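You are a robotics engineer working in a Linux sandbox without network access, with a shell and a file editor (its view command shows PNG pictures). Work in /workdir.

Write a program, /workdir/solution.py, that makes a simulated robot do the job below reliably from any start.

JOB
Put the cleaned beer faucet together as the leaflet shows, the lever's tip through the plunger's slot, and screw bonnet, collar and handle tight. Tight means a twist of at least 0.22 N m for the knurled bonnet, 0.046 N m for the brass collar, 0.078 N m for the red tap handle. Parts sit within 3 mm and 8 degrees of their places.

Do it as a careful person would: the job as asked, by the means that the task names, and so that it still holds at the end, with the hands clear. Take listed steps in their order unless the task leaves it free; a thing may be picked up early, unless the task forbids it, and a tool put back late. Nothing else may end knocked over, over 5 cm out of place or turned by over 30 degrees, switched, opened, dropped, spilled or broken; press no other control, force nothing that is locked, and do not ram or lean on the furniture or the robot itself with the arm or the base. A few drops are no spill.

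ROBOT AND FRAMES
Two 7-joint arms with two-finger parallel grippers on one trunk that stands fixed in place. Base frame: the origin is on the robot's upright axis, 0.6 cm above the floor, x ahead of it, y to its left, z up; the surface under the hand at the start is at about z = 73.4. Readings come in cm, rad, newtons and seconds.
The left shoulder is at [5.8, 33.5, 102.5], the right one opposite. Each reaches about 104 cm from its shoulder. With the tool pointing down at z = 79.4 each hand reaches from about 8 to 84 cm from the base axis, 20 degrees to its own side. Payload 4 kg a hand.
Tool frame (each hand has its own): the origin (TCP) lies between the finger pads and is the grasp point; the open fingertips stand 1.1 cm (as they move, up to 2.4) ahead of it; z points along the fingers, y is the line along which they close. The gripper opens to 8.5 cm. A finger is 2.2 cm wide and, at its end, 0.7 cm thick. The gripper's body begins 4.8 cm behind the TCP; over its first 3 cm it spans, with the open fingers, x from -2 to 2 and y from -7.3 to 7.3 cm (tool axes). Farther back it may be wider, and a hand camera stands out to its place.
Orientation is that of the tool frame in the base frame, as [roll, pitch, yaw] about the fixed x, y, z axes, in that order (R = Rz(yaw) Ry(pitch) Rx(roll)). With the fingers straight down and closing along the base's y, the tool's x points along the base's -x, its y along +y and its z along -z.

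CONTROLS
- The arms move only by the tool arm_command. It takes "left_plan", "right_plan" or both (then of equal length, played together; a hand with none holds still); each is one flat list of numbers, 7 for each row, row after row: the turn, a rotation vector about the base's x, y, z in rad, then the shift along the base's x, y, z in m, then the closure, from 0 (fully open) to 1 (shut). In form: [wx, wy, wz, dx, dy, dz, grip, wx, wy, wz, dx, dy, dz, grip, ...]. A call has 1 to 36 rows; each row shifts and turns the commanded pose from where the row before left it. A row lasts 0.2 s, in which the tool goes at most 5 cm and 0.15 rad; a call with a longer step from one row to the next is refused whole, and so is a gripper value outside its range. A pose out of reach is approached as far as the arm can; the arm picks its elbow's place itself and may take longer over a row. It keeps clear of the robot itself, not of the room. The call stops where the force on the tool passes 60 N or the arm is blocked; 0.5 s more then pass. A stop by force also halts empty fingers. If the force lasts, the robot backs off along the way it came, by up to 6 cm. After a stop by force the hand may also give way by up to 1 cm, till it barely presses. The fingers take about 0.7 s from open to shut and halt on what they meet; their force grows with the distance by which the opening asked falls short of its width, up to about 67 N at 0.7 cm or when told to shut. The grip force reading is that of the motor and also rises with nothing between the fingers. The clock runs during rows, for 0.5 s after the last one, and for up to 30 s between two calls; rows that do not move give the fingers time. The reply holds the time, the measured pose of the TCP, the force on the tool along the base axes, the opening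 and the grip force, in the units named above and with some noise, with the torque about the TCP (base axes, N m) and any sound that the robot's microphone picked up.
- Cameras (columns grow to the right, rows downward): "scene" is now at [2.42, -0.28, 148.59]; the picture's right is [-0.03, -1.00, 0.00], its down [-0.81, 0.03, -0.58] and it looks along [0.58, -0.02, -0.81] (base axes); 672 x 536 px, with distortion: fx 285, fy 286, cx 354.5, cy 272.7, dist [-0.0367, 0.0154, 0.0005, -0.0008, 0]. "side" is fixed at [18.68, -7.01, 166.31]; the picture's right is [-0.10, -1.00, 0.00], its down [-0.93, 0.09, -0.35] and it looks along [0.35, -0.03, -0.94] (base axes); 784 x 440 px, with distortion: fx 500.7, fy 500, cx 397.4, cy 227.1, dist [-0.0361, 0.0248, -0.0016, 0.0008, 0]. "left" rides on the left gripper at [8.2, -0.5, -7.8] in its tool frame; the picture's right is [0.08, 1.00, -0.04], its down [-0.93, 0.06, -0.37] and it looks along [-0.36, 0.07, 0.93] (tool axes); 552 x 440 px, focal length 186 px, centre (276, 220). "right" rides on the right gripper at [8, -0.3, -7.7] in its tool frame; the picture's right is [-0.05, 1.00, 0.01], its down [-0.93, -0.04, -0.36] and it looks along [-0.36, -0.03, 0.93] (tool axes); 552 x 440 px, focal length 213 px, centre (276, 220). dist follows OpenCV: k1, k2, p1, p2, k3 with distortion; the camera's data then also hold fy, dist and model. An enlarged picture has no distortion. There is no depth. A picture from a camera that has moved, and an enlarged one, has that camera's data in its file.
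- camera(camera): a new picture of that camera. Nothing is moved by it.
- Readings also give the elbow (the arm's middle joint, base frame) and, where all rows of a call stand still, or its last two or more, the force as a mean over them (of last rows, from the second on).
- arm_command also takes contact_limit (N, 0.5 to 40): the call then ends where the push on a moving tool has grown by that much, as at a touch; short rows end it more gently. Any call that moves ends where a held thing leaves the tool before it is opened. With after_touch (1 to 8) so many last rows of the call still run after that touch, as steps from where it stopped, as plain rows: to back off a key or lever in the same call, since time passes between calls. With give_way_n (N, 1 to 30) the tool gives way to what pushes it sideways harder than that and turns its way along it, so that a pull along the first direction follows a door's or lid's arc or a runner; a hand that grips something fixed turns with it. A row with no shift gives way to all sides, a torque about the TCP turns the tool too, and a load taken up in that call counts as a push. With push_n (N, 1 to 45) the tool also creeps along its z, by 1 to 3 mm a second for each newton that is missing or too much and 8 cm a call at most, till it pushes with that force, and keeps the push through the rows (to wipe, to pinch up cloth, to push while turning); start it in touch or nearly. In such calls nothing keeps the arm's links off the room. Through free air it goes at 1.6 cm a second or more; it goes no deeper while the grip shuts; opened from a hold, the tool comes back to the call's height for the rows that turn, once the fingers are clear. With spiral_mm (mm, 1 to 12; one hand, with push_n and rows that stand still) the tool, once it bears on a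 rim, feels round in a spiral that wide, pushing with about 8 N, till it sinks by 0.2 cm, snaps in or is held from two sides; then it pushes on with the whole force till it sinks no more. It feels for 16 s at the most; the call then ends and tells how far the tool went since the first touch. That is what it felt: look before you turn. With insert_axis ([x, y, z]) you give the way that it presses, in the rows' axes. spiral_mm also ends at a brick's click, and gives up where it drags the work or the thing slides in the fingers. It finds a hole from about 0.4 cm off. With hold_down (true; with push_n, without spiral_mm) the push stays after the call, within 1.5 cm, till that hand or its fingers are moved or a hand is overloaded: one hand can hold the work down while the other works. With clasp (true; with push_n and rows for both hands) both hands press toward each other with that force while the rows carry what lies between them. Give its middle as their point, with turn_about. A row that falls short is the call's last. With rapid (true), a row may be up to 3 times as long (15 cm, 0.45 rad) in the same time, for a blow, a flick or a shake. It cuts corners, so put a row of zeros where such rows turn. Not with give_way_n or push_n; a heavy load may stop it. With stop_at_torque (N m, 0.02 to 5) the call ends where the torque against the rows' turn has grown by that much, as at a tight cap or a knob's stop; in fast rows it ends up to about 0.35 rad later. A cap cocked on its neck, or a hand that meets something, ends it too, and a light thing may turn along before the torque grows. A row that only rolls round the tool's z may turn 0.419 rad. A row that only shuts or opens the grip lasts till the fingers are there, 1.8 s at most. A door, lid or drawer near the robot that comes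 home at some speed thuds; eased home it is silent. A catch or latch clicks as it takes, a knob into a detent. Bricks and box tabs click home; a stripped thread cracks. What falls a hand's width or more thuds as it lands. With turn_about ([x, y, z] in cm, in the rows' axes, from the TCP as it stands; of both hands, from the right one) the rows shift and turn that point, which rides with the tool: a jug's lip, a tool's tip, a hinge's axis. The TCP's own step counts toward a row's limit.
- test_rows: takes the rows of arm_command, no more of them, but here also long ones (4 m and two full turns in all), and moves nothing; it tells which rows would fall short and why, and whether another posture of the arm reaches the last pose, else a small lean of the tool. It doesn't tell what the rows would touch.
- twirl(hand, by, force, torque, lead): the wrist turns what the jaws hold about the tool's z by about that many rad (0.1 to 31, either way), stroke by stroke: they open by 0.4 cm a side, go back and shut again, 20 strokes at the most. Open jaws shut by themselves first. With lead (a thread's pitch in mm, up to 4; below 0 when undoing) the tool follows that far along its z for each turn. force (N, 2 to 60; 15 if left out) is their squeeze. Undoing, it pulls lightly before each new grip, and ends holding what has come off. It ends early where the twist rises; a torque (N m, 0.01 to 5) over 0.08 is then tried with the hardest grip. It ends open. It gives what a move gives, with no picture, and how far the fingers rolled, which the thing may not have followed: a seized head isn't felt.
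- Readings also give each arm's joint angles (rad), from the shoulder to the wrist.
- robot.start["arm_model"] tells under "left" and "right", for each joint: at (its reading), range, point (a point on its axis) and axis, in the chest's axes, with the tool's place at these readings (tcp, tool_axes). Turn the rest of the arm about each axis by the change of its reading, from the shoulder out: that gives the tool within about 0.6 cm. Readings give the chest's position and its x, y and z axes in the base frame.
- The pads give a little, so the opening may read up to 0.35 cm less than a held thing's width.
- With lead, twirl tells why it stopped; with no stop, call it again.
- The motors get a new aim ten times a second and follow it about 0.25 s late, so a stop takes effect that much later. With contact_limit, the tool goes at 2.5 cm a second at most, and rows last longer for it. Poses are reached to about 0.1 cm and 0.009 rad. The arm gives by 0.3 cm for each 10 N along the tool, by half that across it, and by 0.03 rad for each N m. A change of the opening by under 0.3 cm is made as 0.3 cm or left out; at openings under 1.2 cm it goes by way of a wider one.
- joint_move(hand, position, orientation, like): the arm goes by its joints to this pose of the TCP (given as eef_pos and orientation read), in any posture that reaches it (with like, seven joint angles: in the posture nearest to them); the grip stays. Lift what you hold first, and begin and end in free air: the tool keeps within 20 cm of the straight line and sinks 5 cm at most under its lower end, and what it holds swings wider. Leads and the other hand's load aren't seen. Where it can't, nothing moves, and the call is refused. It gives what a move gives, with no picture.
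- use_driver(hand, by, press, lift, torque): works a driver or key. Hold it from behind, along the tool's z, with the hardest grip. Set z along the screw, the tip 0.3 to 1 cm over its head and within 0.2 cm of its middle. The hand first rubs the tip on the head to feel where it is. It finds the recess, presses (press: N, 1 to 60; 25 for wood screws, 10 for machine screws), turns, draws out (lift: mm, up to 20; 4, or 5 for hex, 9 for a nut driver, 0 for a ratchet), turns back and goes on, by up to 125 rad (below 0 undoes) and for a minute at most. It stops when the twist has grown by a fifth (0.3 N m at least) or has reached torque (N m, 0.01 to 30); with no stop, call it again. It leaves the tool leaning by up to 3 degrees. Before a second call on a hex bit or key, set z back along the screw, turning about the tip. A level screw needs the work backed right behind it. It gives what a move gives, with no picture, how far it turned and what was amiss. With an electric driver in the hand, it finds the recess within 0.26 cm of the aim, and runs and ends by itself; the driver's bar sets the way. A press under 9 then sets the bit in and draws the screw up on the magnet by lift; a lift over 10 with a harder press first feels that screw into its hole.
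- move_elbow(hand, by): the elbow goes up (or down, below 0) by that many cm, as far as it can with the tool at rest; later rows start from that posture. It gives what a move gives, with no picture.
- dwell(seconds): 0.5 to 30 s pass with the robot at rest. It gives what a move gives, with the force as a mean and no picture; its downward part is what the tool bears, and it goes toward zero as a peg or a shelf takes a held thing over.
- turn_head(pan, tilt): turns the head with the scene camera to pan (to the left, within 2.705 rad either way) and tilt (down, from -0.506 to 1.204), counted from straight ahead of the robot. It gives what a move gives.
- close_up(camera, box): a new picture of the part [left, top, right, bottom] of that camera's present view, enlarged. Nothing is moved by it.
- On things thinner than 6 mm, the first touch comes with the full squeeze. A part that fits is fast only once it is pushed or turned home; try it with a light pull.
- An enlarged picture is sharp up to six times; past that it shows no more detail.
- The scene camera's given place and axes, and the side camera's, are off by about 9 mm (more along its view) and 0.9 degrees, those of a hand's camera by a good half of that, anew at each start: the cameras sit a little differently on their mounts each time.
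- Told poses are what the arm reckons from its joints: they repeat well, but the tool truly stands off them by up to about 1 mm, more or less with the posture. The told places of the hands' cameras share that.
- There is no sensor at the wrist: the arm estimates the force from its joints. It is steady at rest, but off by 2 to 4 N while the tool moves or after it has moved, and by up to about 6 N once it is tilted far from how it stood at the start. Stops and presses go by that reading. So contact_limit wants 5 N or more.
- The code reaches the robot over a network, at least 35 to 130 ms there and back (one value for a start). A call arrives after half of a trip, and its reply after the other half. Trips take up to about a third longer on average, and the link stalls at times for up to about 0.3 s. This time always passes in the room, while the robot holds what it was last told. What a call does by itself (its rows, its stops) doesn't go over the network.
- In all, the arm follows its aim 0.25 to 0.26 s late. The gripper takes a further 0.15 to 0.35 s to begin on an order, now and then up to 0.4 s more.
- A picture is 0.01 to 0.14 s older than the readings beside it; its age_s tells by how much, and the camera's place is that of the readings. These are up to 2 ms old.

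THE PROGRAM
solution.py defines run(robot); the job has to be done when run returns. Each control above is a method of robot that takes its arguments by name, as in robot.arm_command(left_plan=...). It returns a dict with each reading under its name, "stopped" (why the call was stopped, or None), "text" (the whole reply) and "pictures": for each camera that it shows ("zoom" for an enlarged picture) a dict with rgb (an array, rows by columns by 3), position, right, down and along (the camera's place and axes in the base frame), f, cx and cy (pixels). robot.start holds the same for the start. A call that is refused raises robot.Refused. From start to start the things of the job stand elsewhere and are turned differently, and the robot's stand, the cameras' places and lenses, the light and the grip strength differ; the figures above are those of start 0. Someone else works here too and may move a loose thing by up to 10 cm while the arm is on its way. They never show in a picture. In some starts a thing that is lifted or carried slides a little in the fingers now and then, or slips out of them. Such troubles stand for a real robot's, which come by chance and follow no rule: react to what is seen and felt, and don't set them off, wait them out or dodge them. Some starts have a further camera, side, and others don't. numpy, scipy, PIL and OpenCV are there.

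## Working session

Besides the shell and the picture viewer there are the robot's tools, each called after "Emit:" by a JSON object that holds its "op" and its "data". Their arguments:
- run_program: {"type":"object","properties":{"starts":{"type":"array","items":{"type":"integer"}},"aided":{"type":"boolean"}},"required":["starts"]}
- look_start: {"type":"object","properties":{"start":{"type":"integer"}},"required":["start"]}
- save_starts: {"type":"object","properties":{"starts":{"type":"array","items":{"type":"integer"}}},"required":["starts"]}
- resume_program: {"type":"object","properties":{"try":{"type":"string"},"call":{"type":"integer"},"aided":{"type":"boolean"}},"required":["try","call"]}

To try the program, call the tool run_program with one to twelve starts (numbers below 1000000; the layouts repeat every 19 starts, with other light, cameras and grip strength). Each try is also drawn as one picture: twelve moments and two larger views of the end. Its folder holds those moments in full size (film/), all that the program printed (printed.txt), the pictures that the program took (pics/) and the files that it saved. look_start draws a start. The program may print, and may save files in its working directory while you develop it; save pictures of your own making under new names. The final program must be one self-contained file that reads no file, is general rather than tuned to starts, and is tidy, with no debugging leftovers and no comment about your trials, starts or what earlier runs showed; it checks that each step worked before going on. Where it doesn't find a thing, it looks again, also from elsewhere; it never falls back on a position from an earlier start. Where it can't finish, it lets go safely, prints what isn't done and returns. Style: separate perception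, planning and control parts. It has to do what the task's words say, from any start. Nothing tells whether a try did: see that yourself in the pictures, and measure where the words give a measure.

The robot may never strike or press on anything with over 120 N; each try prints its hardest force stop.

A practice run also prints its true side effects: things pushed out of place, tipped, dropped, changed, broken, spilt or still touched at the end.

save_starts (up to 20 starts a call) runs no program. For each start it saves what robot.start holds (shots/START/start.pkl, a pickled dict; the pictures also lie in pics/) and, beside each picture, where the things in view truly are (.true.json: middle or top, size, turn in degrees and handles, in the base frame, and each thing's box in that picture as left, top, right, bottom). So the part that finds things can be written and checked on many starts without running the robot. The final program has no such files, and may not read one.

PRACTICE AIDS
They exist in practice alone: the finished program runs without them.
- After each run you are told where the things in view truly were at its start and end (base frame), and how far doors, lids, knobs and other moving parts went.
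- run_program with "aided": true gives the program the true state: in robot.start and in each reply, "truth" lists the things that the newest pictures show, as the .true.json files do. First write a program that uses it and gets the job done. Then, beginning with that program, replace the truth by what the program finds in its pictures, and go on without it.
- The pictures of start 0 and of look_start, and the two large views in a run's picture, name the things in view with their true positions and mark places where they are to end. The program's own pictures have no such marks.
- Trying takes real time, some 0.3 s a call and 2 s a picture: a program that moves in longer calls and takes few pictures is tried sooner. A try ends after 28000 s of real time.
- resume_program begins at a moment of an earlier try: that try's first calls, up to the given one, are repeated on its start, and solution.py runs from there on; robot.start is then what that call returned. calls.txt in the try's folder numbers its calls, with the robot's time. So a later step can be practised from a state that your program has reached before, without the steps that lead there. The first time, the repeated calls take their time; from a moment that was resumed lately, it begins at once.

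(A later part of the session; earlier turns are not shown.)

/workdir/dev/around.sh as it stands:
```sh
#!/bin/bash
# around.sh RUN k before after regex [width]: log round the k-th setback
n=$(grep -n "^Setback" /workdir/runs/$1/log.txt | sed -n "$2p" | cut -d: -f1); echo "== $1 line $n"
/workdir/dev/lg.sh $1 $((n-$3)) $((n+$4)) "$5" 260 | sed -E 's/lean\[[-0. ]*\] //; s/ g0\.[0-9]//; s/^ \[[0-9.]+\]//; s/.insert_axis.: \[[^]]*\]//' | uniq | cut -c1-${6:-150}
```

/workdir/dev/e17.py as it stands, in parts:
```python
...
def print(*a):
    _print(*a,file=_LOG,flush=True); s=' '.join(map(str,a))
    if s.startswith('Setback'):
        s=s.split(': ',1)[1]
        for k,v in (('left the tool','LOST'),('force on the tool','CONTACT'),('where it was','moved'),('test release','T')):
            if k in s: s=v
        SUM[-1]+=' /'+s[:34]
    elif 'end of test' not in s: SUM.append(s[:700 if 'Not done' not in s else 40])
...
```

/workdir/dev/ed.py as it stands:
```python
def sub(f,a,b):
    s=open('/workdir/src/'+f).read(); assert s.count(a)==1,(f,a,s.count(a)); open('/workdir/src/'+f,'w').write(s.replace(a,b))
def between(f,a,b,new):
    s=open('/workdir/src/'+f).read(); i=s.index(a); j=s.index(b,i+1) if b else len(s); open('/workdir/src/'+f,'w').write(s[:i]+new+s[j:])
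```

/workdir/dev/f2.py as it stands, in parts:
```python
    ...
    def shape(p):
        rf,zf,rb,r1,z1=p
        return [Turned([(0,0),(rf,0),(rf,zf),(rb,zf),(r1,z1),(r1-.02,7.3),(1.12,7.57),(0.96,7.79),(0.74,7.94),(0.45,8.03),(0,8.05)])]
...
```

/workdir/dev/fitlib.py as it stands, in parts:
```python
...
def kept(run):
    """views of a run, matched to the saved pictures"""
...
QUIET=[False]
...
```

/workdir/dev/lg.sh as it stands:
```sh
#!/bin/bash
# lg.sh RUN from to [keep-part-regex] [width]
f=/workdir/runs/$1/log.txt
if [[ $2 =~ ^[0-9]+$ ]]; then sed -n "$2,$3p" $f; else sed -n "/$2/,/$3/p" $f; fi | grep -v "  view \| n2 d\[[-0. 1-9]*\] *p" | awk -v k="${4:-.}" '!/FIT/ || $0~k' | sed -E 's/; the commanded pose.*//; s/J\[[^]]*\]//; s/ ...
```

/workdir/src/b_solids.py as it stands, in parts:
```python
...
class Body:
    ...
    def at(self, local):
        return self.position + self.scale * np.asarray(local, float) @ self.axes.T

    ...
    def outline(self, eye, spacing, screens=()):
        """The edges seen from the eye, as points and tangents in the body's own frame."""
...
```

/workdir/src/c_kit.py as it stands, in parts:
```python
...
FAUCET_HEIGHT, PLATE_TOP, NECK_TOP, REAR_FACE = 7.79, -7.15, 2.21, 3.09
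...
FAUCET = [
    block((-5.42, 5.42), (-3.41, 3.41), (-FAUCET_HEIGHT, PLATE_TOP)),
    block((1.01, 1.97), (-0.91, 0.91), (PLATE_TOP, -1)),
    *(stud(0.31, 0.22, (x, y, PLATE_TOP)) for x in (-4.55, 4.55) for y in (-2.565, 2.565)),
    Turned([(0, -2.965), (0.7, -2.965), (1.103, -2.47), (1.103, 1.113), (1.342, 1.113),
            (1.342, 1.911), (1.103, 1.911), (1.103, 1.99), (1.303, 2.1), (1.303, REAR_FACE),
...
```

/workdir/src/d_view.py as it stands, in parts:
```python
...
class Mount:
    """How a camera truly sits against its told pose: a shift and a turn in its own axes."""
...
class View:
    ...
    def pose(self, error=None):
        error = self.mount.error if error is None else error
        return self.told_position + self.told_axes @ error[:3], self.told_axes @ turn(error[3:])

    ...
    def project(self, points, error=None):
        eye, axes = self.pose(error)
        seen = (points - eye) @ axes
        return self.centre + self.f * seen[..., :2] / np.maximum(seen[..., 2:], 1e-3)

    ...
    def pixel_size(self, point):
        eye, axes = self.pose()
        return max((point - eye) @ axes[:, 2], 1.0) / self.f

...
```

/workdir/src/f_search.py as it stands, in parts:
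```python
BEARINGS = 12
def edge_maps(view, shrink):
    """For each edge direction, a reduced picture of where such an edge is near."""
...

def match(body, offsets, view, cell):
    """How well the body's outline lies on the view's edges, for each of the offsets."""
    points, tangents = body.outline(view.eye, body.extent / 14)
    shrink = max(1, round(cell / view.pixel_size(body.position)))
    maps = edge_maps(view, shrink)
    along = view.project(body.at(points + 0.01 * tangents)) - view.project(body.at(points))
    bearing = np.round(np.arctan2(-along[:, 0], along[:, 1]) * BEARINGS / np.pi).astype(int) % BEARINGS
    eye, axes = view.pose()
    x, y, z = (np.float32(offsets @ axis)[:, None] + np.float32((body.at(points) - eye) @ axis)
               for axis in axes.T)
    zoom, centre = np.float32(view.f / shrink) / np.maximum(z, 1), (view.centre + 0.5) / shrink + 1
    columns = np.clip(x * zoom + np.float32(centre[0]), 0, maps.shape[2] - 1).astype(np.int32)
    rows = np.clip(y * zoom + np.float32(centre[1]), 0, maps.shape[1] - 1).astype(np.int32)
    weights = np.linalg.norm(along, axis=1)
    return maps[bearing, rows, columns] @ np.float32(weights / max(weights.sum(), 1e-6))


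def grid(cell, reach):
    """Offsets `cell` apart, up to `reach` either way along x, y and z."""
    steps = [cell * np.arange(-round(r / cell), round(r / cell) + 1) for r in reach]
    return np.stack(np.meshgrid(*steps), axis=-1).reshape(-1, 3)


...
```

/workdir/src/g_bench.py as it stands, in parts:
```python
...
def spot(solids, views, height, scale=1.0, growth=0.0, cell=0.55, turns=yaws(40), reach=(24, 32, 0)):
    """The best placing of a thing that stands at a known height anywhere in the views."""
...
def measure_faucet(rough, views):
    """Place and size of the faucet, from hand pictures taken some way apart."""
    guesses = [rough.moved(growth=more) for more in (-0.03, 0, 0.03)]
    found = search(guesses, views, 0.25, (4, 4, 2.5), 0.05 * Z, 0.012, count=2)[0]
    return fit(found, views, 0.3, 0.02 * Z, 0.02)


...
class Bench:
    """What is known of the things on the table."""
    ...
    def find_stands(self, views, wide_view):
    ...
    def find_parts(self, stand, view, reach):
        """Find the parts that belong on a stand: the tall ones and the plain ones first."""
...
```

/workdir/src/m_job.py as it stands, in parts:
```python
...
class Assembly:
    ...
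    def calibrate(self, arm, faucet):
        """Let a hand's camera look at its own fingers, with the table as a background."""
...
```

Emit:
{"op": "run_program", "data": {"starts": [125,126,127,128,129,130,131,132,133,134,136], "aided": true}}

```text
start 125: the program ran to its end; ended at 875 s after 268 calls; force stops 0; side effects: none; picture: runs/033_start125/film.png
truly, at the start (base frame, cm): valve plunger middle [55.9, -30.3, 76.9], turned -109.0 degrees; ball lever middle [74.7, 6.2, 78.8], turned -73.0 degrees; black ball washer middle [68.8, 4.4, 76.5], turned 106.0 degrees; blue friction washer middle [67.2, 10.2, 76.4], turned -68.0 degrees; knurled bonnet middle [66.0, 14.3, 76.4], turned 160.0 degrees; brass collar middle [71.7, 12.5, 75.7], turned -123.0 degrees; red tap handle middle [70.9, 19.3, 79.5], turned -166.0 degrees; plunger rest middle [56.2, -29.3, 75.5], turned -109.0 degrees
truly, at the end (base frame, cm): valve plunger middle [64.4, -14.3, 82.7], turned -106.0 degrees; ball lever middle [64.9, -12.6, 85.6], turned -116.0 degrees; black ball washer middle [64.9, -12.6, 85.6], turned 139.0 degrees; blue friction washer middle [64.9, -12.6, 86.0], turned -79.0 degrees; knurled bonnet middle [64.9, -12.7, 85.4], turned 136.0 degrees; brass collar middle [64.9, -12.6, 87.4], turned 105.0 degrees; red tap handle middle [64.9, -12.6, 92.4], turned 57.0 degrees; white spacer middle [36.0, -60.5, 76.2], turned -105.0 degrees; white spacer middle [42.1, -62.7, 76.2], turned -141.0 degrees; rubber bumper middle [37.2, -70.5, 75.2], turned -105.0 degrees; rubber bumper middle [45.0, -72.6, 75.2], turned -105.0 degrees; black rod grip middle [54.7, -75.1, 78.3], turned -105.0 degrees; scrap tray middle [61.9, -59.6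, 75.7], turned -160.0 degrees; plunger rest middle [56.2, -29.3, 75.5], turned -109.0 degrees
The faucet is together; bonnet, collar and handle are tight.

start 126: the program ran to its end; ended at 1106 s after 325 calls; force stops 0; side effects: none; picture: runs/033_start126/film.png
truly, at the start (base frame, cm): valve plunger middle [57.9, -26.4, 76.1], turned -80.0 degrees; ball lever middle [64.3, 6.8, 77.7], turned -111.0 degrees; black ball washer middle [59.3, 8.9, 75.7], turned 72.0 degrees; blue friction washer middle [61.1, 13.7, 75.6], turned -100.0 degrees; knurled bonnet middle [62.2, 19.6, 75.6], turned -162.0 degrees; brass collar middle [67.4, 11.8, 75.0], turned 108.0 degrees; red tap handle middle [66.1, 15.1, 78.4], turned 143.0 degrees; plunger rest middle [57.7, -25.5, 74.9], turned -80.0 degrees; white spacer middle [44.0, -47.1, 75.5], turned -85.0 degrees; drying board middle [63.7, 12.7, 75.0], turned -111.0 degrees; faucet leaflet middle [91.2, -10.0, 87.2], turned -115.0 degrees; scrap tray middle [64.7, -48.8, 75.1], turned -45.0 degrees
truly, at the end (base frame, cm): valve plunger middle [65.4, -7.3, 81.1], turned -99.0 degrees; ball lever middle [65.6, -5.9, 83.7], turned -103.0 degrees; black ball washer middle [65.6, -5.9, 83.7], turned 21.0 degrees; blue friction washer middle [65.5, -5.9, 84.0], turned 174.0 degrees; knurled bonnet middle [65.6, -5.9, 83.5], turned -118.0 degrees; brass collar middle [65.6, -5.9, 85.3], turned -104.0 degrees; red tap handle middle [65.6, -5.9, 89.7], turned 83.0 degrees; rubber bumper middle [43.8, -66.2, 74.7], turned -99.0 degrees; white spacer middle [50.9, -58.3, 75.5], turned -120.0 degrees; white spacer middle [44.0, -47.1, 75.5], turned -85.0 degrees; rubber bumper middle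 [51.7, -67.5, 74.7], turned -99.0 degrees; black rod grip middle [61.6, -69.0, 77.4], turned -99.0 degrees; scrap tray middle [64.7, -48.8, 75.1], turned -45.0 degrees; red player middle [38.7, -92.0, 74.8], turned -99.0 degrees; red player middle [46.6, -93.3, 74.8], turned -99.0 degrees
Setback with the knurled bonnet: stopped in row 6 (left hand): the held thing left the tool; the commanded pose is now the measured one.
The faucet is together; bonnet, collar and handle are tight.

start 127: the program ran to its end; ended at 776 s after 230 calls; force stops 0; side effects: none; picture: runs/033_start127/film.png
truly, at the start (base frame, cm): valve plunger middle [59.0, -24.1, 76.1], turned -54.0 degrees; ball lever middle [42.1, 13.1, 77.9], turned -122.0 degrees; black ball washer middle [37.1, 16.3, 75.7], turned -124.0 degrees; blue friction washer middle [40.0, 21.1, 75.6], turned 84.0 degrees; knurled bonnet middle [44.1, 24.6, 75.6], turned -36.0 degrees; brass collar middle [43.1, 15.9, 74.9], turned 163.0 degrees; red tap handle middle [48.1, 22.9, 78.6], turned 113.0 degrees; drying board middle [42.6, 19.5, 75.0], turned -122.0 degrees; plunger rest middle [58.4, -23.3, 74.8], turned -54.0 degrees
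truly, at the end (base frame, cm): valve plunger middle [56.8, -5.9, 81.6], turned -82.0 degrees; ball lever middle [56.5, -4.3, 84.5], turned -82.0 degrees; black ball washer middle [56.5, -4.3, 84.4], turned -159.0 degrees; blue friction washer middle [56.6, -4.3, 84.8], turned -28.0 degrees; knurled bonnet middle [56.5, -4.3, 84.2], turned -18.0 degrees; brass collar middle [56.5, -4.3, 86.3], turned -6.0 degrees; red tap handle middle [56.5, -4.3, 91.0], turned -95.0 degrees; white spacer middle [48.5, -55.1, 75.5], turned -46.0 degrees; white spacer middle [47.8, -63.7, 75.5], turned -125.0 degrees; rubber bumper middle [53.8, -68.4, 74.4], turned -82.0 degrees; rubber bumper middle [61.7, -67.2, 74.4], turned -82.0 degrees; scrap tray middle [63.2, -51.6, 74.9], turned -72.0 degrees; black rod grip middle [71.6, -65.7, 77.1], turned -82.0 degrees
The faucet is together; bonnet, collar and handle are tight.

start 128: the program ran to its end; ended at 873 s after 247 calls; force stops 0; side effects: none; picture: runs/033_start128/film.png
truly, at the start (base frame, cm): valve plunger middle [53.5, -37.8, 76.2], turned -108.0 degrees; ball lever middle [48.1, -3.2, 77.9], turned -129.0 degrees; black ball washer middle [44.6, -0.7, 75.8], turned -130.0 degrees; blue friction washer middle [48.6, 3.4, 75.7], turned 50.0 degrees; knurled bonnet middle [51.5, 6.3, 75.7], turned 76.0 degrees; brass collar middle [54.4, 1.4, 75.1], turned -40.0 degrees; red tap handle middle [57.6, 5.2, 78.7], turned 111.0 degrees; plunger rest middle [53.8, -36.9, 74.9], turned -108.0 degrees; drying board middle [50.6, 1.4, 75.1], turned -133.0 degrees
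truly, at the end (base frame, cm): valve plunger middle [56.8, -24.9, 81.7], turned -104.0 degrees; ball lever middle [57.2, -23.2, 84.6], turned 76.0 degrees; black ball washer middle [57.2, -23.2, 84.5], turned -175.0 degrees; blue friction washer middle [57.2, -23.3, 85.0], turned 81.0 degrees; knurled bonnet middle [57.2, -23.3, 84.4], turned -118.0 degrees; brass collar middle [57.2, -23.2, 86.4], turned -1.0 degrees; red tap handle middle [57.2, -23.2, 91.1], turned 128.0 degrees; white spacer middle [36.8, -68.6, 75.7], turned -151.0 degrees; scrap tray middle [45.0, -70.9, 75.1], turned -119.0 degrees; white spacer middle [27.2, -75.2, 75.7], turned -128.0 degrees; rubber bumper middle [30.3, -81.5, 74.6], turned -104.0 degrees; rubber bumper middle [38.1, -83.5, 74.6], turned -104.0 degrees; plunger rest middle [53.8, -36.9, 74.9], turned -108.0 degrees; black rod grip middle [47.8, -85.9, 77.3], turned -104.0 degrees
The faucet is together; bonnet, collar and handle are tight.

start 129: the program ran to its end; ended at 787 s after 233 calls; force stops 0; side effects: none; picture: runs/033_start129/film.png
truly, at the start (base frame, cm): valve plunger middle [56.1, -39.7, 77.1], turned -98.0 degrees; ball lever middle [57.2, -1.1, 78.9], turned -89.0 degrees; black ball washer middle [51.6, -1.2, 76.7], turned -95.0 degrees; blue friction washer middle [51.6, 4.1, 76.6], turned -93.0 degrees; knurled bonnet middle [52.4, 9.6, 76.6], turned 31.0 degrees; brass collar middle [57.3, 3.0, 76.0], turned -42.0 degrees; red tap handle middle [58.2, 9.8, 79.5], turned 72.0 degrees; plunger rest middle [56.2, -38.8, 75.8], turned -98.0 degrees; drying board middle [54.3, 4.3, 76.0], turned -89.0 degrees; white spacer middle [51.9, -57.0, 76.4], turned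 -125.0 degrees
truly, at the end (base frame, cm): valve plunger middle [65.6, -16.0, 82.4], turned -92.0 degrees; ball lever middle [65.7, -14.5, 85.1], turned -95.0 degrees; black ball washer middle [65.6, -14.5, 85.1], turned -104.0 degrees; blue friction washer middle [65.7, -14.5, 85.5], turned -82.0 degrees; knurled bonnet middle [65.6, -14.5, 84.9], turned 44.0 degrees; brass collar middle [65.7, -14.5, 86.8], turned 16.0 degrees; red tap handle middle [65.7, -14.5, 91.4], turned 114.0 degrees; white spacer middle [51.9, -57.0, 76.4], turned -125.0 degrees; white spacer middle [46.4, -72.8, 76.4], turned -68.0 degrees; rubber bumper middle [51.3, -77.0, 75.6], turned -92.0 degrees; plunger rest middle [56.2, -38.8, 75.8], turned -99.0 degrees; rubber bumper middle [59.3, -77.3, 75.6], turned -92.0 degrees; black rod grip middle [69.3, -77.7, 78.4], turned -92.0 degrees; scrap tray middle [73.7, -66.2, 76.0], turned -142.0 degrees
The faucet is together; bonnet, collar and handle are tight.

start 130: the program did not end by itself; ended at 50 s after 22 calls; force stops 0; side effects: none; picture: runs/033_start130/film.png
truly, at the start (base frame, cm): valve plunger middle [63.1, -37.9, 76.9], turned -98.0 degrees; ball lever middle [73.1, -3.3, 78.4], turned 7.0 degrees; black ball washer middle [67.9, -3.4, 76.5], turned -69.0 degrees; blue friction washer middle [66.3, 1.6, 76.4], turned -52.0 degrees; knurled bonnet middle [63.3, 6.9, 76.4], turned 166.0 degrees; brass collar middle [70.1, 3.8, 75.8], turned -73.0 degrees; red tap handle middle [70.3, 9.8, 79.3], turned -43.0 degrees; plunger rest middle [63.2, -37.0, 75.6], turned -98.0 degrees; faucet leaflet middle [81.3, -36.0, 86.8], turned -101.0 degrees; white spacer middle [33.6, -62.2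, 76.4], turned -145.0 degrees
truly, at the end (base frame, cm): valve plunger middle [63.1, -37.9, 76.9], turned -98.0 degrees; ball lever middle [73.1, -3.3, 78.4], turned 7.0 degrees; black ball washer middle [67.9, -3.4, 76.5], turned -69.0 degrees; blue friction washer middle [66.3, 1.6, 76.4], turned -52.0 degrees; knurled bonnet middle [63.3, 6.9, 76.4], turned 166.0 degrees; brass collar middle [70.1, 3.8, 75.8], turned -73.0 degrees; red tap handle middle [70.3, 9.8, 79.3], turned -43.0 degrees; plunger rest middle [63.2, -37.0, 75.6], turned -98.0 degrees; faucet leaflet middle [81.3, -36.0, 86.8], turned -101.0 degrees; white spacer middle [33.6, -62.2, 76.4], turned -145.0 degrees; scrap tray middle [49.7, -68.2, 75.9], turned -163.0 degrees; drying board middle [68.8, 2.5, 75.8], turned -71.0 degrees

start 131: the program ran to its end; ended at 836 s after 229 calls; force stops 0; side effects: none; picture: runs/033_start131/film.png
truly, at the start (base frame, cm): valve plunger middle [61.0, -25.2, 76.6], turned -75.0 degrees; ball lever middle [54.6, 16.6, 78.4], turned -58.0 degrees; black ball washer middle [49.9, 13.7, 76.2], turned -44.0 degrees; blue friction washer middle [46.8, 18.2, 76.1], turned -44.0 degrees; knurled bonnet middle [43.3, 21.7, 76.1], turned 73.0 degrees; brass collar middle [50.8, 20.8, 75.4], turned -24.0 degrees; red tap handle middle [48.7, 26.0, 79.0], turned 159.0 degrees; drying board middle [49.3, 19.8, 75.5], turned -58.0 degrees; plunger rest middle [60.8, -24.3, 75.3], turned -75.0 degrees; faucet leaflet middle [81.1, -17.6, 88.2], turned -93.0 degrees
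truly, at the end (base frame, cm): valve plunger middle [55.3, -7.7, 82.0], turned -85.0 degrees; ball lever middle [55.2, -6.1, 84.7], turned -95.0 degrees; black ball washer middle [55.2, -6.1, 84.6], turned -20.0 degrees; blue friction washer middle [55.2, -6.1, 85.0], turned -19.0 degrees; knurled bonnet middle [55.2, -6.1, 84.5], turned -36.0 degrees; brass collar middle [55.2, -6.1, 86.4], turned 174.0 degrees; red tap handle middle [55.2, -6.1, 91.0], turned 22.0 degrees; white spacer middle [50.7, -59.9, 75.9], turned -68.0 degrees; white spacer middle [49.7, -63.1, 75.9], turned -83.0 degrees; rubber bumper middle [50.6, -70.0, 75.0], turned -83.0 degrees; rubber bumper middle [58.5, -69.1, 75.0], turned -83.0 degrees; black rod grip middle [68.4, -67.9, 77.6], turned -83.0 degrees; scrap tray middle [69.3, -55.3, 75.5], turned -46.0 degrees
The faucet is together; bonnet, collar and handle are tight.

start 132: the program ran to its end; ended at 846 s after 224 calls; force stops 0; side effects: none; picture: runs/033_start132/film.png
truly, at the start (base frame, cm): valve plunger middle [69.0, -15.9, 75.5], turned -40.0 degrees; ball lever middle [53.7, 24.9, 77.2], turned -63.0 degrees; black ball washer middle [48.9, 22.6, 75.1], turned -51.0 degrees; blue friction washer middle [46.3, 27.2, 75.0], turned 105.0 degrees; knurled bonnet middle [43.3, 32.7, 74.9], turned -98.0 degrees; brass collar middle [50.0, 30.2, 74.3], turned -7.0 degrees; red tap handle middle [50.3, 34.8, 77.8], turned 98.0 degrees; drying board middle [48.9, 28.5, 74.4], turned -63.0 degrees; plunger rest middle [68.3, -15.3, 74.2], turned -40.0 degrees
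truly, at the end (base frame, cm): valve plunger middle [62.6, 6.8, 80.6], turned -81.0 degrees; ball lever middle [62.4, 8.3, 83.3], turned -84.0 degrees; black ball washer middle [62.4, 8.3, 83.3], turned -91.0 degrees; blue friction washer middle [62.3, 8.3, 83.6], turned 85.0 degrees; knurled bonnet middle [62.4, 8.3, 83.1], turned -86.0 degrees; brass collar middle [62.4, 8.3, 85.0], turned 123.0 degrees; red tap handle middle [62.4, 8.3, 89.4], turned -161.0 degrees; white spacer middle [54.4, -52.8, 74.9], turned -44.0 degrees; rubber bumper middle [60.9, -55.9, 74.0], turned -81.0 degrees; white spacer middle [62.9, -44.1, 74.9], turned -89.0 degrees; rubber bumper middle [68.8, -54.5, 74.0], turned -81.0 degrees; drying board middle [48.9, 28.5, 74.4], turned -63.0 degrees; red player middle [64.3, -81.9, 74.1], turned -81.0 degrees
The faucet is together; bonnet, collar and handle are tight.

start 133: the program ran to its end; ended at 789 s after 219 calls; force stops 0; side effects: none; picture: runs/033_start133/film.png
truly, at the start (base frame, cm): valve plunger middle [59.7, -33.6, 75.8], turned -103.0 degrees; ball lever middle [54.0, 7.2, 77.5], turned -69.0 degrees; black ball washer middle [48.8, 5.1, 75.4], turned -57.0 degrees; blue friction washer middle [46.8, 10.1, 75.3], turned -64.0 degrees; knurled bonnet middle [46.1, 14.1, 75.3], turned -115.0 degrees; brass collar middle [50.4, 13.4, 74.6], turned 43.0 degrees; red tap handle middle [49.7, 18.8, 78.2], turned 97.0 degrees; plunger rest middle [59.9, -32.7, 74.5], turned -103.0 degrees; drying board middle [49.4, 11.2, 74.7], turned -69.0 degrees; white spacer middle [48.6, -56.9, 75.2], turned -56.0 degrees
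truly, at the end (base frame, cm): valve plunger middle [57.1, -14.4, 81.0], turned -89.0 degrees; ball lever middle [57.1, -12.9, 83.8], turned -89.0 degrees; black ball washer middle [57.1, -12.9, 83.7], turned -71.0 degrees; blue friction washer middle [57.1, -12.9, 84.1], turned -82.0 degrees; knurled bonnet middle [57.1, -12.9, 83.5], turned 91.0 degrees; brass collar middle [57.1, -12.9, 85.5], turned 114.0 degrees; red tap handle middle [57.1, -12.9, 90.0], turned 169.0 degrees; white spacer middle [48.6, -56.9, 75.2], turned -56.0 degrees; white spacer middle [48.2, -67.5, 75.2], turned -89.0 degrees; rubber bumper middle [46.1, -76.1, 74.3], turned -89.0 degrees; scrap tray middle [58.8, -63.7, 74.7], turned -56.0 degrees; rubber bumper middle [54.1, -75.9, 74.3], turned -89.0 degrees; black rod grip middle [64.1, -75.8, 76.9], turned -89.0 degrees; plunger rest middle [59.9, -32.7, 74.5], turned -102.0 degrees
The faucet is together; bonnet, collar and handle are tight.

start 134: the program ran to its end; ended at 720 s after 229 calls; force stops 0; side effects: none; picture: runs/033_start134/film.png
truly, at the start (base frame, cm): valve plunger middle [72.3, -19.2, 75.6], turned -75.0 degrees; ball lever middle [55.2, 12.3, 77.3], turned -50.0 degrees; black ball washer middle [51.2, 9.0, 75.2], turned 130.0 degrees; blue friction washer middle [47.8, 12.9, 75.1], turned 140.0 degrees; knurled bonnet middle [43.7, 14.9, 75.1], turned 48.0 degrees; brass collar middle [50.6, 17.1, 74.5], turned 21.0 degrees; red tap handle middle [47.2, 20.5, 77.9], turned -162.0 degrees; drying board middle [49.8, 14.6, 74.6], turned -50.0 degrees
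truly, at the end (base frame, cm): valve plunger middle [63.7, -5.2, 80.7], turned -80.0 degrees; ball lever middle [63.4, -3.8, 83.3], turned -80.0 degrees; black ball washer middle [63.4, -3.7, 83.2], turned 163.0 degrees; blue friction washer middle [63.4, -3.7, 83.6], turned 118.0 degrees; knurled bonnet middle [63.4, -3.8, 83.1], turned 144.0 degrees; brass collar middle [63.4, -3.8, 84.9], turned -138.0 degrees; red tap handle middle [63.4, -3.8, 89.3], turned 53.0 degrees; white spacer middle [57.0, -58.5, 75.0], turned -20.0 degrees; white spacer middle [64.0, -51.7, 75.0], turned -121.0 degrees; rubber bumper middle [62.4, -67.9, 74.2], turned -80.0 degrees; rubber bumper middle [70.3, -66.5, 74.2], turned -80.0 degrees
The faucet is together; bonnet, collar and handle are tight.

start 136: the program did not end by itself; ended at 39 s after 14 calls; force stops 0; side effects: none; picture: runs/033_start136/film.png
truly, at the start (base frame, cm): valve plunger middle [61.1, -45.6, 75.9], turned -107.0 degrees; ball lever middle [58.6, -14.3, 77.7], turned -136.0 degrees; black ball washer middle [54.7, -10.2, 75.5], turned -136.0 degrees; blue friction washer middle [58.7, -6.5, 75.4], turned -129.0 degrees; knurled bonnet middle [63.8, -2.8, 75.4], turned -160.0 degrees; brass collar middle [62.5, -8.4, 74.8], turned 60.0 degrees; red tap handle middle [66.6, -6.6, 78.4], turned 49.0 degrees; drying board middle [60.6, -8.4, 74.8], turned -136.0 degrees; plunger rest middle [61.4, -44.7, 74.6], turned -107.0 degrees
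truly, at the end (base frame, cm): valve plunger middle [61.1, -45.6, 75.9], turned -107.0 degrees; ball lever middle [58.6, -14.3, 77.7], turned -136.0 degrees; black ball washer middle [54.7, -10.2, 75.5], turned -136.0 degrees; blue friction washer middle [58.7, -6.5, 75.4], turned -129.0 degrees; knurled bonnet middle [63.8, -2.8, 75.4], turned -160.0 degrees; brass collar middle [62.5, -8.4, 74.8], turned 60.0 degrees; red tap handle middle [66.6, -6.6, 78.4], turned 49.0 degrees; drying board middle [60.6, -8.4, 74.8], turned -136.0 degrees; white spacer middle [35.3, -69.1, 75.1], turned -83.0 degrees; white spacer middle [36.3, -81.5, 75.1], turned -143.0 degrees; scrap tray middle [57.6, -73.4, 74.9], turned -95.0 degrees; plunger rest middle [61.4, -44.7, 74.6], turned -107.0 degrees; rubber bumper middle [34.1, -85.8, 74.3], turned -102.0 degrees; rubber bumper middle [41.9, -87.5, 74.3], turned -102.0 degrees; faucet leaflet middle [87.3, -24.7, 86.6], turned -119.0 degrees; black rod grip middle [51.7, -89.5, 77.0], turned -102.0 degrees
```

```bash
cd /workdir; for r in 033_start130 033_start136; do echo "== $r"; ls -la runs/$r; cat runs/$r/printed.txt | tail -5; tail -4 runs/$r/calls.txt | cut -c1-200; tail -8 runs/$r/log.txt | cut -c1-220; done; df -h /workdir /tmp; free -m; du -sh runs
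```

```text
== 033_start130
total 1260
drwxr-xr-x   4 agent agent    4096 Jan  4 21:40 .
drwxr-xr-x 102 agent agent    4096 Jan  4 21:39 ..
-rw-r--r--   1 agent agent     437 Jan  1  1970 calls.txt
drwxr-xr-x   2 agent agent    4096 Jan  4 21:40 film
-rw-r--r--   1 agent agent 1161106 Jan  1  1970 film.png
-rw-r--r--   1 agent agent    1730 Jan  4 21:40 log.txt
drwxr-xr-x   2 agent agent    4096 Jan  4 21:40 pics
-rw-r--r--   1 agent agent       0 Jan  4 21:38 printed.txt
-rw-r--r--   1 agent agent  102363 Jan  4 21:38 solution.py
19 48.2 s close_up
20 48.2 s close_up
21 50.2 s arm_command
22 50.3 s close_up
  [44.5] l n19 d[-9.96 67.21  5.71]  p[ 40.06  58.15 100.14] lean[0.002 0.001] yaw2.201 f[1.6 0.1 0.6] w2.0 g0.1 J[-1.   0.4 -0.5  1.6  0.2  1.2  1.4] 
## fingers cpu 14
  [47.0] r n9 d[ 9.89 24.63 -5.8 ]  p[ 49.87 -33.32  94.24] lean[ 0.001 -0.003] yaw-1.201 f[0.6 0.  0.6] w8.52 g0.0  
  [48.1] r n3 d[0. 0. 0.]  p[ 49.87 -33.34  94.24] lean[ 0.003 -0.003] yaw-1.196 f[0.6 0.5 0.6] w8.52 g0.2  
    view 9 right
    view 10 right
  [50.2] r n3 d[0. 0. 0.]  p[ 49.88 -33.34  94.24] lean[ 0.003 -0.003] yaw-1.196 f[0.6 0.6 0.6] w2.04 g0.1  
    view 11 right
== 033_start136
total 1256
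drwxr-xr-x   4 agent agent    4096 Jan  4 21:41 .
drwxr-xr-x 102 agent agent    4096 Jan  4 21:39 ..
-rw-r--r--   1 agent agent     269 Jan  1  1970 calls.txt
drwxr-xr-x   2 agent agent    4096 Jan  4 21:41 film
-rw-r--r--   1 agent agent 1157976 Jan  1  1970 film.png
-rw-r--r--   1 agent agent    1054 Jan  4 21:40 log.txt
drwxr-xr-x   2 agent agent    4096 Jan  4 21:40 pics
-rw-r--r--   1 agent agent       0 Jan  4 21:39 printed.txt
-rw-r--r--   1 agent agent  102363 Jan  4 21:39 solution.py
11 36.9 s close_up
12 37.0 s close_up
13 39.0 s arm_command
14 39.1 s close_up
    FIT rough [ 59.565 -25.58   81.19 ] x [-0.2  -0.98  0.  ] z [0. 0. 1.] s1.010 sup0.78 
## fingers cpu 13
  [35.6] l n20 d[  9.57 -71.58  -5.81]  p[ 49.43 -13.63  94.09] lean[-0. -0.] yaw1.203 f[-0.2 -0.5 -2.3] w8.53 g0.1 J[ 0.7  0.9 -0.2  0.8  0.2  1.4  1. ] 
  [36.8] l n3 d[0. 0. 0.]  p[ 49.43 -13.65  94.1 ] lean[-0.001 -0.001] yaw1.196 f[-0.2 -0.5 -2.1] w8.53 g0.0  
    view 6 left
    view 7 left
  [39.0] l n3 d[0. 0. 0.]  p[ 49.43 -13.65  94.11] lean[-0.001 -0.001] yaw1.196 f[-0.2 -0.4 -2.1] w1.95 g0.1  
    view 8 left
Filesystem      Size  Used Avail Use% Mounted on
/dev/vda        252G  5.0G   77G   7% /
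/dev/vda        252G  5.0G   77G   7% /
               total        used        free      shared  buff/cache   available
Mem:            3984         362        3577          13         275        3622
Swap:              0           0           0
3.5G	runs
```

```bash
cd /workdir && sed -n 60,120p dev/fitlib.py && cat > dev/t18.py <<'EOF'
exec(open('/workdir/dev/fitlib.py').read())
import resource,time,tracemalloc
R=Run('033_start125') if 'Run' in globals() else None
print([n for n in globals() if n[0].islower() and n.startswith(('load','view','run'))])
EOF
OMP_NUM_THREADS=1 python3 dev/t18.py
```

```text
        from PIL import Image
        k=self.k; mt=Mount(); mt.error=k['e']; View.__init__(self,dict(k['pic'],rgb=np.array(Image.open(self.file).convert('RGB'))),mt)
        if k['side']!='scene': self.hand=Body(gripper(round(k['w'],1)),*(k.get('hand') or (k['p'],k['R'])))
        return getattr(self,name)
    def __copy__(self):
        self.rgb; v=LazyView(); v.__dict__.update(self.__dict__); return v
def kept(run):
    """views of a run, matched to the saved pictures"""
    import json
    d=glob.glob(f'/workdir/runs/{run}')[0]; K=pickle.load(open(d+'/kept.pkl','rb'))
    files=sorted(glob.glob(d+'/pics/*.png'),key=lambda f:int(f.split('/')[-1].split('_')[0]))
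    meta=[json.load(open(f[:-4]+'.json')) for f in files]; out=[]; used=set()
    for i,k in enumerate(K):
        v=LazyView(); v.k=k; v.tag=k['tag']; v.side=k['side']; v.width=k['w']; v.number=i; v.truth=k['truth']; out.append(v)
        for j,(f,m) in enumerate(zip(files,meta)):
            if j not in used and m['f']==k['pic']['f'] and m['cx']==k['pic']['cx'] and m['cy']==k['pic']['cy'] and np.allclose(m['position'],k['pic']['position']) and m.get('age_s')==k['pic'].get('age_s'):
                used.add(j); v.file=f; break
    return out
QUIET=[False]
def note(*a):
    if not QUIET[0]: print('   ',*a)
def show(name,b): note('FIT',name,b.position,'x',np.round(b.axes[:,0],2),'z',b.axis,'s%.3f sup%.2f'%(b.scale,b.support),*[np.round(x,2) for x in getattr(b,'detail',())]); return b
NAMED={p.name:p for p in PARTS}
def bench_of(v):
    s=v.k['state']; b=Bench(Body(FAUCET,*s['faucet'])); b.table=s['table']
    b.stands={k:Body(dict(board=BOARD,rest=REST,leaflet=LEAFLET)[k],*x) for k,x in s['stands'].items()}
    b.parts={NAMED[k]:Body(NAMED[k].solids,*x) for k,x in s['loose'].items()}; b.fitted={NAMED[k] for k in s['fitted']}
    if isinstance(s['fitted'],dict): b.parts.update({NAMED[k]:b.goal(NAMED[k],x) for k,x in s['fitted'].items()})
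    return b
def part_of(v): return NAMED[v.tag.split(' ',1)[1]]
def held_of(v): return Body(part_of(v).solids,*v.k['state']['held']) if v.k['state']['held'] else None
['run', 'load']
```

```bash
cd /workdir && cat > dev/t18.py <<'EOF'
exec(open('/workdir/dev/fitlib.py').read())
import resource,time,tracemalloc
QUIET[0]=True
V=kept('033_start125')
print([(v.number,v.tag,v.side) for v in V[:26]])
def measure(name,f):
    tracemalloc.start(); t=time.process_time(); r=f(); print(name,'peak MB %.0f kept %.0f'%tuple(x/1e6 for x in tracemalloc.get_traced_memory()[::-1]),'%.1fs'%(time.process_time()-t),'rss',resource.getrusage(0).ru_maxrss//1000); tracemalloc.stop(); return r
print('rss',resource.getrusage(0).ru_maxrss//1000)
vs=[v for v in V if v.tag=='fingers'][:3]; m=Mount()
for v in vs: v.rgb; v.mount=m
print(measure('calibrate',lambda:calibrate(m,[(v.width,v) for v in vs])),m.error)
sv=[v for v in V if v.tag=='survey']
r=measure('spot',lambda:spot(FAUCET,sv[:3],73.4+FAUCET_HEIGHT,growth=0.045))
fv=[v for v in V if v.tag=='faucet']
f=measure('faucet',lambda:measure_faucet(r,fv)); print(f.position)
st=[v for v in V if v.tag=='stock']; b=Bench(f)
for v in sv: v.rgb; v.mount=st[0].mount
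measure('stands',lambda:b.find_stands(sv[:3],st[0]))
measure('parts',lambda:b.find_parts('board',st[1],11))
EOF
OMP_NUM_THREADS=1 python3 dev/t18.py
```

```text
[(0, '', 'left'), (1, '', 'right'), (2, 'survey', 'scene'), (3, 'survey', 'scene'), (4, 'survey', 'scene'), (5, 'survey', 'scene'), (6, 'fingers', 'left'), (7, 'fingers', 'left'), (8, 'fingers', 'left'), (9, 'fingers', 'right'), (10, 'fingers', 'right'), (11, 'fingers', 'right'), (12, 'faucet', 'right'), (13, 'faucet', 'right'), (14, 'faucet', 'right'), (15, 'stock', 'scene'), (16, 'stock', 'scene'), (17, 'stock', 'scene'), (18, 'pick valve plunger', 'right'), (19, 'pick valve plunger', 'right'), (20, 'insert valve plunger', 'right'), (21, 'insert valve plunger', 'right'), (22, 'insert valve plunger', 'right'), (23, 'insert valve plunger', 'right'), (24, 'insert valve plunger', 'right'), (25, 'insert valve plunger', 'right')]
rss 90
calibrate peak MB 620 kept 36 1.6s rss 738
0.772337339679991 [ 0.126  0.108 -0.085  0.005  0.006  0.004]
spot peak MB 204 kept 84 17.8s rss 738
faucet peak MB 270 kept 53 3.8s rss 738
[ 64.912 -12.634  82.729]
stands peak MB 208 kept 29 20.2s rss 738
parts peak MB 140 kept 49 35.5s rss 738
```

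```bash
cd /workdir && cat > /tmp/e.py <<'EOF'
exec(open('/workdir/dev/ed.py').read())
between('f_search.py','def match(body','def grid(','''def match(body, offsets, view, cell):
    """How well the body's outline lies on the view's edges, for each of the offsets."""
    def scores(offsets):
        x, y, z = (np.float32(offsets @ axis)[:, None] + np.float32(sights @ axis) for axis in axes.T)
        zoom = np.float32(view.f / shrink) / np.maximum(z, 1)
        columns = np.clip(x * zoom + centre[0], 0, maps.shape[2] - 1).astype(np.int32)
        rows = np.clip(y * zoom + centre[1], 0, maps.shape[1] - 1).astype(np.int32)
        return maps[bearing, rows, columns] @ np.float32(weights / max(weights.sum(), 1e-6))

    points, tangents = body.outline(view.eye, body.extent / 14)
    shrink = max(1, round(cell / view.pixel_size(body.position)))
    maps, centre = edge_maps(view, shrink), np.float32((view.centre + 0.5) / shrink + 1)
    along = view.project(body.at(points + 0.01 * tangents)) - view.project(body.at(points))
    bearing = np.round(np.arctan2(-along[:, 0], along[:, 1]) * BEARINGS / np.pi).astype(int) % BEARINGS
    eye, axes = view.pose()
    sights, weights = body.at(points) - eye, np.linalg.norm(along, axis=1)
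    return np.concatenate([scores(offsets[first:first + 256]) for first in range(0, len(offsets), 256)])


''')
EOF
python3 /tmp/e.py; OMP_NUM_THREADS=1 python3 dev/t18.py | tail -9
```

```text
[(0, '', 'left'), (1, '', 'right'), (2, 'survey', 'scene'), (3, 'survey', 'scene'), (4, 'survey', 'scene'), (5, 'survey', 'scene'), (6, 'fingers', 'left'), (7, 'fingers', 'left'), (8, 'fingers', 'left'), (9, 'fingers', 'right'), (10, 'fingers', 'right'), (11, 'fingers', 'right'), (12, 'faucet', 'right'), (13, 'faucet', 'right'), (14, 'faucet', 'right'), (15, 'stock', 'scene'), (16, 'stock', 'scene'), (17, 'stock', 'scene'), (18, 'pick valve plunger', 'right'), (19, 'pick valve plunger', 'right'), (20, 'insert valve plunger', 'right'), (21, 'insert valve plunger', 'right'), (22, 'insert valve plunger', 'right'), (23, 'insert valve plunger', 'right'), (24, 'insert valve plunger', 'right'), (25, 'insert valve plunger', 'right')]
rss 90
calibrate peak MB 51 kept 36 0.9s rss 171
0.772337339679991 [ 0.126  0.108 -0.085  0.005  0.006  0.004]
spot peak MB 97 kept 84 14.6s rss 271
faucet peak MB 60 kept 53 3.1s rss 316
[ 64.912 -12.634  82.729]
stands peak MB 45 kept 29 16.2s rss 371
parts peak MB 83 kept 49 32.9s rss 464
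```

```bash
cd /workdir && dev/around.sh 033_start126 1 6 60 "bonnet" 150; python3 dev/t14.py 2>&1 | tail -30
```

```text
== 033_start126 line 279
 l n3 d[0. 0. 0.] p[62.14 19.72 77.24] lean[-0.10 -0.09] yaw2.35 f[0.7 1.6 0.2] w2.81 g48.3 
 TRUE bonnet ([62.2, 19.7, 75.6], -162.0, 0, [74.5, 76.6])
 l n6 d[0. 0. 2.4] cl20 p[62.12 19.75 79.62] lean[-0.10 -0.09] yaw2.35 f[0. 0.9 0.7] w2.81 g48.7 
## insert bonnet cpu 98
 l n34 d[0.97 -28.66 12.81] p[62.19 18.34 83.85] lean[-0.10 -0.09] yaw2.35 f[-1.2 3. -0.2] w2.3 stopped in row 6 (left hand): the held thing left the 
Setback with the bonnet: stopped in row 6 (left hand): the held thing left the tool
## recover bonnet cpu 99
 l n3 d[0. 0. 0.] p[62.18 18.34 83.84] lean[-0.10 -0.09] yaw2.35 f[-0.9 2.7 0.1] w3.78 
 l n4 d[-0. 0.01 4.19] p[62.22 18.36 88.07] lean[-0.10 -0.09] yaw2.35 f[-0.4 1.3 -0.8] w3.78 
 l n1 d[0.03 0.01 2.42] p[62.18 18.36 90.52] lean[-0.10 -0.09] yaw2.35 f[-0.3 1.4 -0.4] w3.78 
 l n13 d[-22.22 39.64 9.54] p[40.02 58.01 100.07] yaw2.20 f[0.1 1.3 0.2] w3.78 
## stock cpu 99
 FIT bonnet [62.15 20.03 74.53] z [0. 0. 1.] sup0.84 0.84 0.88 ERR[-0.04 0.23 0.01]
 FIT bonnet [62.17 20.02 74.56] z [-0.01 0.00 1.] sup0.74 0.74 0.86 ERR[-0.05 0.23 0.04]
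## search bonnet cpu 136
 FIT bonnet [55.41 -23.98 76.76] z [0.24 0.47 -0.84] sup0.22 0.22 1.0 ERR[-6.53 -43.27 0.26]
 FIT bonnet [56.76 -23.96 75.78] z [-0.18 0.98 0.] sup0.19 0.19 1.0 ERR[-5.63 -42.71 0.18]
 FIT bonnet [70.48 -5.18 76.17] z [-0.5 0.12 -0.85] sup0.22 0.22 0.52 ERR[7.75 -24.85 -0.34]
 FIT bonnet [70.87 -4.32 74.02] z [0.12 -0.12 0.98] sup0.19 0.19 0.63 ERR[8.81 -24.26 -0.52]
 FIT bonnet [70.61 -5.86 76.17] z [-0.49 -0.12 -0.86] sup0.22 0.22 0.44 ERR[7.89 -25.8 -0.34]
 FIT bonnet [71.00 -4.37 75.91] z [0. 0. -1.] sup0.21 0.21 0.67 ERR[8.8 -24.17 -0.76]
 FIT bonnet [72.99 -7.56 75.19] z [0.15 0.98 0.] sup0.16 0.16 0.58 ERR[10.96 -26.31 -0.41]
 FIT bonnet [73.51 -6.53 73.77] z [0. 0. 1.] sup0.14 0.14 0.49 ERR[11.31 -26.33 -0.76]
 FIT bonnet [64.17 6.98 74.53] z [0. 0. 1.] sup0.24 0.24 0.99 ERR[1.97 -12.82 0.01]
 FIT bonnet [59.49 13.43 74.53] z [0. 0. 1.] sup0.11 0.11 1.0 ERR[-2.71 -6.36 0.01]
 FIT bonnet [63.35 5.61 75.95] z [-0.32 -0.94 0.] sup0.16 0.16 1.0 ERR[0.81 -15.19 0.36]
 FIT bonnet [64.13 6.97 74.53] z [0. 0. 1.] sup0.16 0.16 1.0 ERR[1.93 -12.83 0.01]
 FIT bonnet [68.99 13.59 76.67] z [0. 0. -1.] sup0.15 0.15 0.44 ERR[6.8 -6.21 0.01]
 FIT bonnet [64.09 6.99 74.53] z [0. 0. 1.] sup0.10 0.1 1.0 ERR[1.9 -12.81 0.01]
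 FIT bonnet [62.17 20.03 74.53] z [0. 0. 1.] sup0.82 0.82 0.86 ERR[-0.03 0.23 0.01]
 FIT bonnet [62.20 20.02 74.53] z [-0.01 0.00 1.] sup0.72 0.72 0.86 ERR[-0.01 0.23 0.01]
 FIT bonnet [62.16 20.02 74.53] z [0. 0. 1.] sup0.86 0.86 0.86 ERR[-0.03 0.23 0.01]
 FIT bonnet [62.20 20.02 74.53] z [-0.01 0.00 1.] sup0.75 0.75 0.85 ERR[-0.01 0.23 0.01]
 FIT bonnet [62.56 -9.44 75.61] z [0.11 0.99 0.] sup0.44 0.44 1.0 ERR[0.49 -28.18 0.01]
 FIT bonnet [71.25 -4.25 73.77] z [0. 0. 1.] sup0.22 0.22 0.62 ERR[9.05 -24.06 -0.76]
 l n19 d[31.66 -56.88 -9.42] p[71.71 0.95 90.61] lean[-0.05 -0.10] yaw1.59 f[1.4 1.3 0.9] w4.13 
 FIT bonnet [66.36 -9.60 75.61] z [0.99 -0.11 0.] sup0.08 0.08 0.94 ERR[5.23 -29.52 0.01]
 FIT bonnet [64.56 -8.50 75.56] z [-0.24 -0.93 0.25] sup0.07 0.07 0.96 ERR[2.11 -29.31 0.23]
 l n1 d[0.05 -0.17 0.03] p[71.68 0.87 90.68] lean[-0.05 -0.10] yaw1.59 f[0.2 1. 1.] w4.13 
 l n18 d[-31.71 57.05 9.39] p[39.86 58.01 100.01] yaw2.20 f[0.4 1. 0.3] w4.13 
 r n16 d[31.66 45.12 -9.59] p[71.64 -12.97 90.37] yaw-1.59 f[-0.5 0.6 0.1] w4.06 
```

```bash
cd /workdir && cat dev/t14.py | head -30; python3 dev/t14.py 033 2>&1 | tail -30; cat dev/endtruth.py | head -30
```

```text
import sys,re,glob,collections,numpy as np
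A=collections.defaultdict(list)
for pat in sys.argv[1:]:
  for f in sorted(glob.glob(f'/workdir/runs/{pat}*/log.txt')):
    tag='';n=0; feet={}; s=1; last={}
    for l in open(f):
        if l.startswith('## '): tag=l[3:].rsplit(' cpu',1)[0]; n=0; at=None; tw=False
        if 'FIT faucet' in l: s=float(re.search(r' s([\d.]+) sup',l)[1])
        if l.startswith('    at '): at=float(l.strip().rstrip(']').split()[-1])
        if "'by'" in l: tw='torque' in l.split('|')[-1] or 'N m' in l
        if 'TRUE' in l and tag.startswith('tighten') and '[' in l:
            feet.setdefault(tag,[]).append(float(re.findall(r'\[([\d.]+), [\d.]+\]',l)[-1]))
        if l.startswith('    along') and 'None' not in l:
            a=float(l.split()[-1]); name=tag.split()[-2][:4]+tag.split()[-1][:4]
            if tag.startswith('insert'): A[name,'seen'].append(a); A[name,'felt'].append(at or 0)
            elif tag.startswith('tighten') and tw and n<4: A[name,'tight'].append(a)
            n+=1
    for t,v in feet.items(): A[t.split()[-2][:4]+t.split()[-1][:4],'travel'].append((v[0]-v[-1])/s)
for k in sorted(A): print(k,len(A[k]),np.percentile(A[k],[0,5,25,50,75,95,100]).round(2))
('ballleve', 'felt') 9 [-0.08 -0.07 -0.06 -0.02  0.02  0.13  0.19]
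('ballleve', 'seen') 9 [-0.56 -0.56 -0.51 -0.51 -0.51 -0.46 -0.46]
('ballwash', 'felt') 9 [-0.12 -0.11 -0.08 -0.01  0.03  0.04  0.05]
('ballwash', 'seen') 9 [2.29 2.31 2.34 2.39 2.39 2.39 2.39]
('brascoll', 'felt') 9 [-0.17 -0.16 -0.11 -0.06  0.06  0.16  0.17]
('brascoll', 'seen') 9 [4.41 4.42 4.42 4.52 4.54 4.7  4.72]
('brascoll', 'tight') 17 [3.87 3.87 3.87 3.88 3.92 3.97 3.97]
('brascoll', 'travel') 9 [0.52 0.54 0.57 0.6  0.69 0.81 0.87]
('fricwash', 'felt') 9 [-0.13 -0.12 -0.07 -0.04  0.03  0.03  0.04]
('fricwash', 'seen') 9 [2.88 2.88 2.89 2.89 2.99 3.04 3.04]
('knurbonn', 'felt') 9 [-0.1  -0.09 -0.06 -0.04  0.05  0.1   0.12]
('knurbonn', 'seen') 9 [1.65 1.66 1.69 1.71 1.76 1.83 1.85]
('knurbonn', 'tight') 17 [1.3  1.3  1.34 1.35 1.36 1.4  1.4 ]
('knurbonn', 'travel') 9 [0.31 0.34 0.38 0.4  0.41 0.47 0.5 ]
('taphand', 'felt') 9 [-0.32 -0.3  -0.18 -0.02  0.16  0.22  0.26]
('taphand', 'seen') 9 [5.27 5.28 5.42 5.49 5.5  5.61 5.67]
('taphand', 'tight') 17 [4.77 4.78 4.87 4.87 4.88 4.89 4.92]
('taphand', 'travel') 9 [0.52 0.54 0.57 0.69 0.72 0.76 0.77]
('valvplun', 'felt') 9 [-0.03 -0.03 -0.    0.01  0.02  0.03  0.03]
('valvplun', 'seen') 9 [-1.63 -1.63 -1.63 -1.62 -1.62 -1.57 -1.56]
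import pickle,sys,glob
for r in sys.argv[1:]:
  for d in sorted(glob.glob('/workdir/runs/'+r)):
    K=pickle.load(open(d+'/kept.pkl','rb')); T=K[-1]['truth']
    print(d.split('/')[-1], ' '.join('%s:%s y%d t%d'%(n.split()[-1][:4],T[n]['centre'],T[n]['yaw'],T[n]['tilt']) for n in T if any(w in n for w in ('plunger','lever','faucet'))))
```

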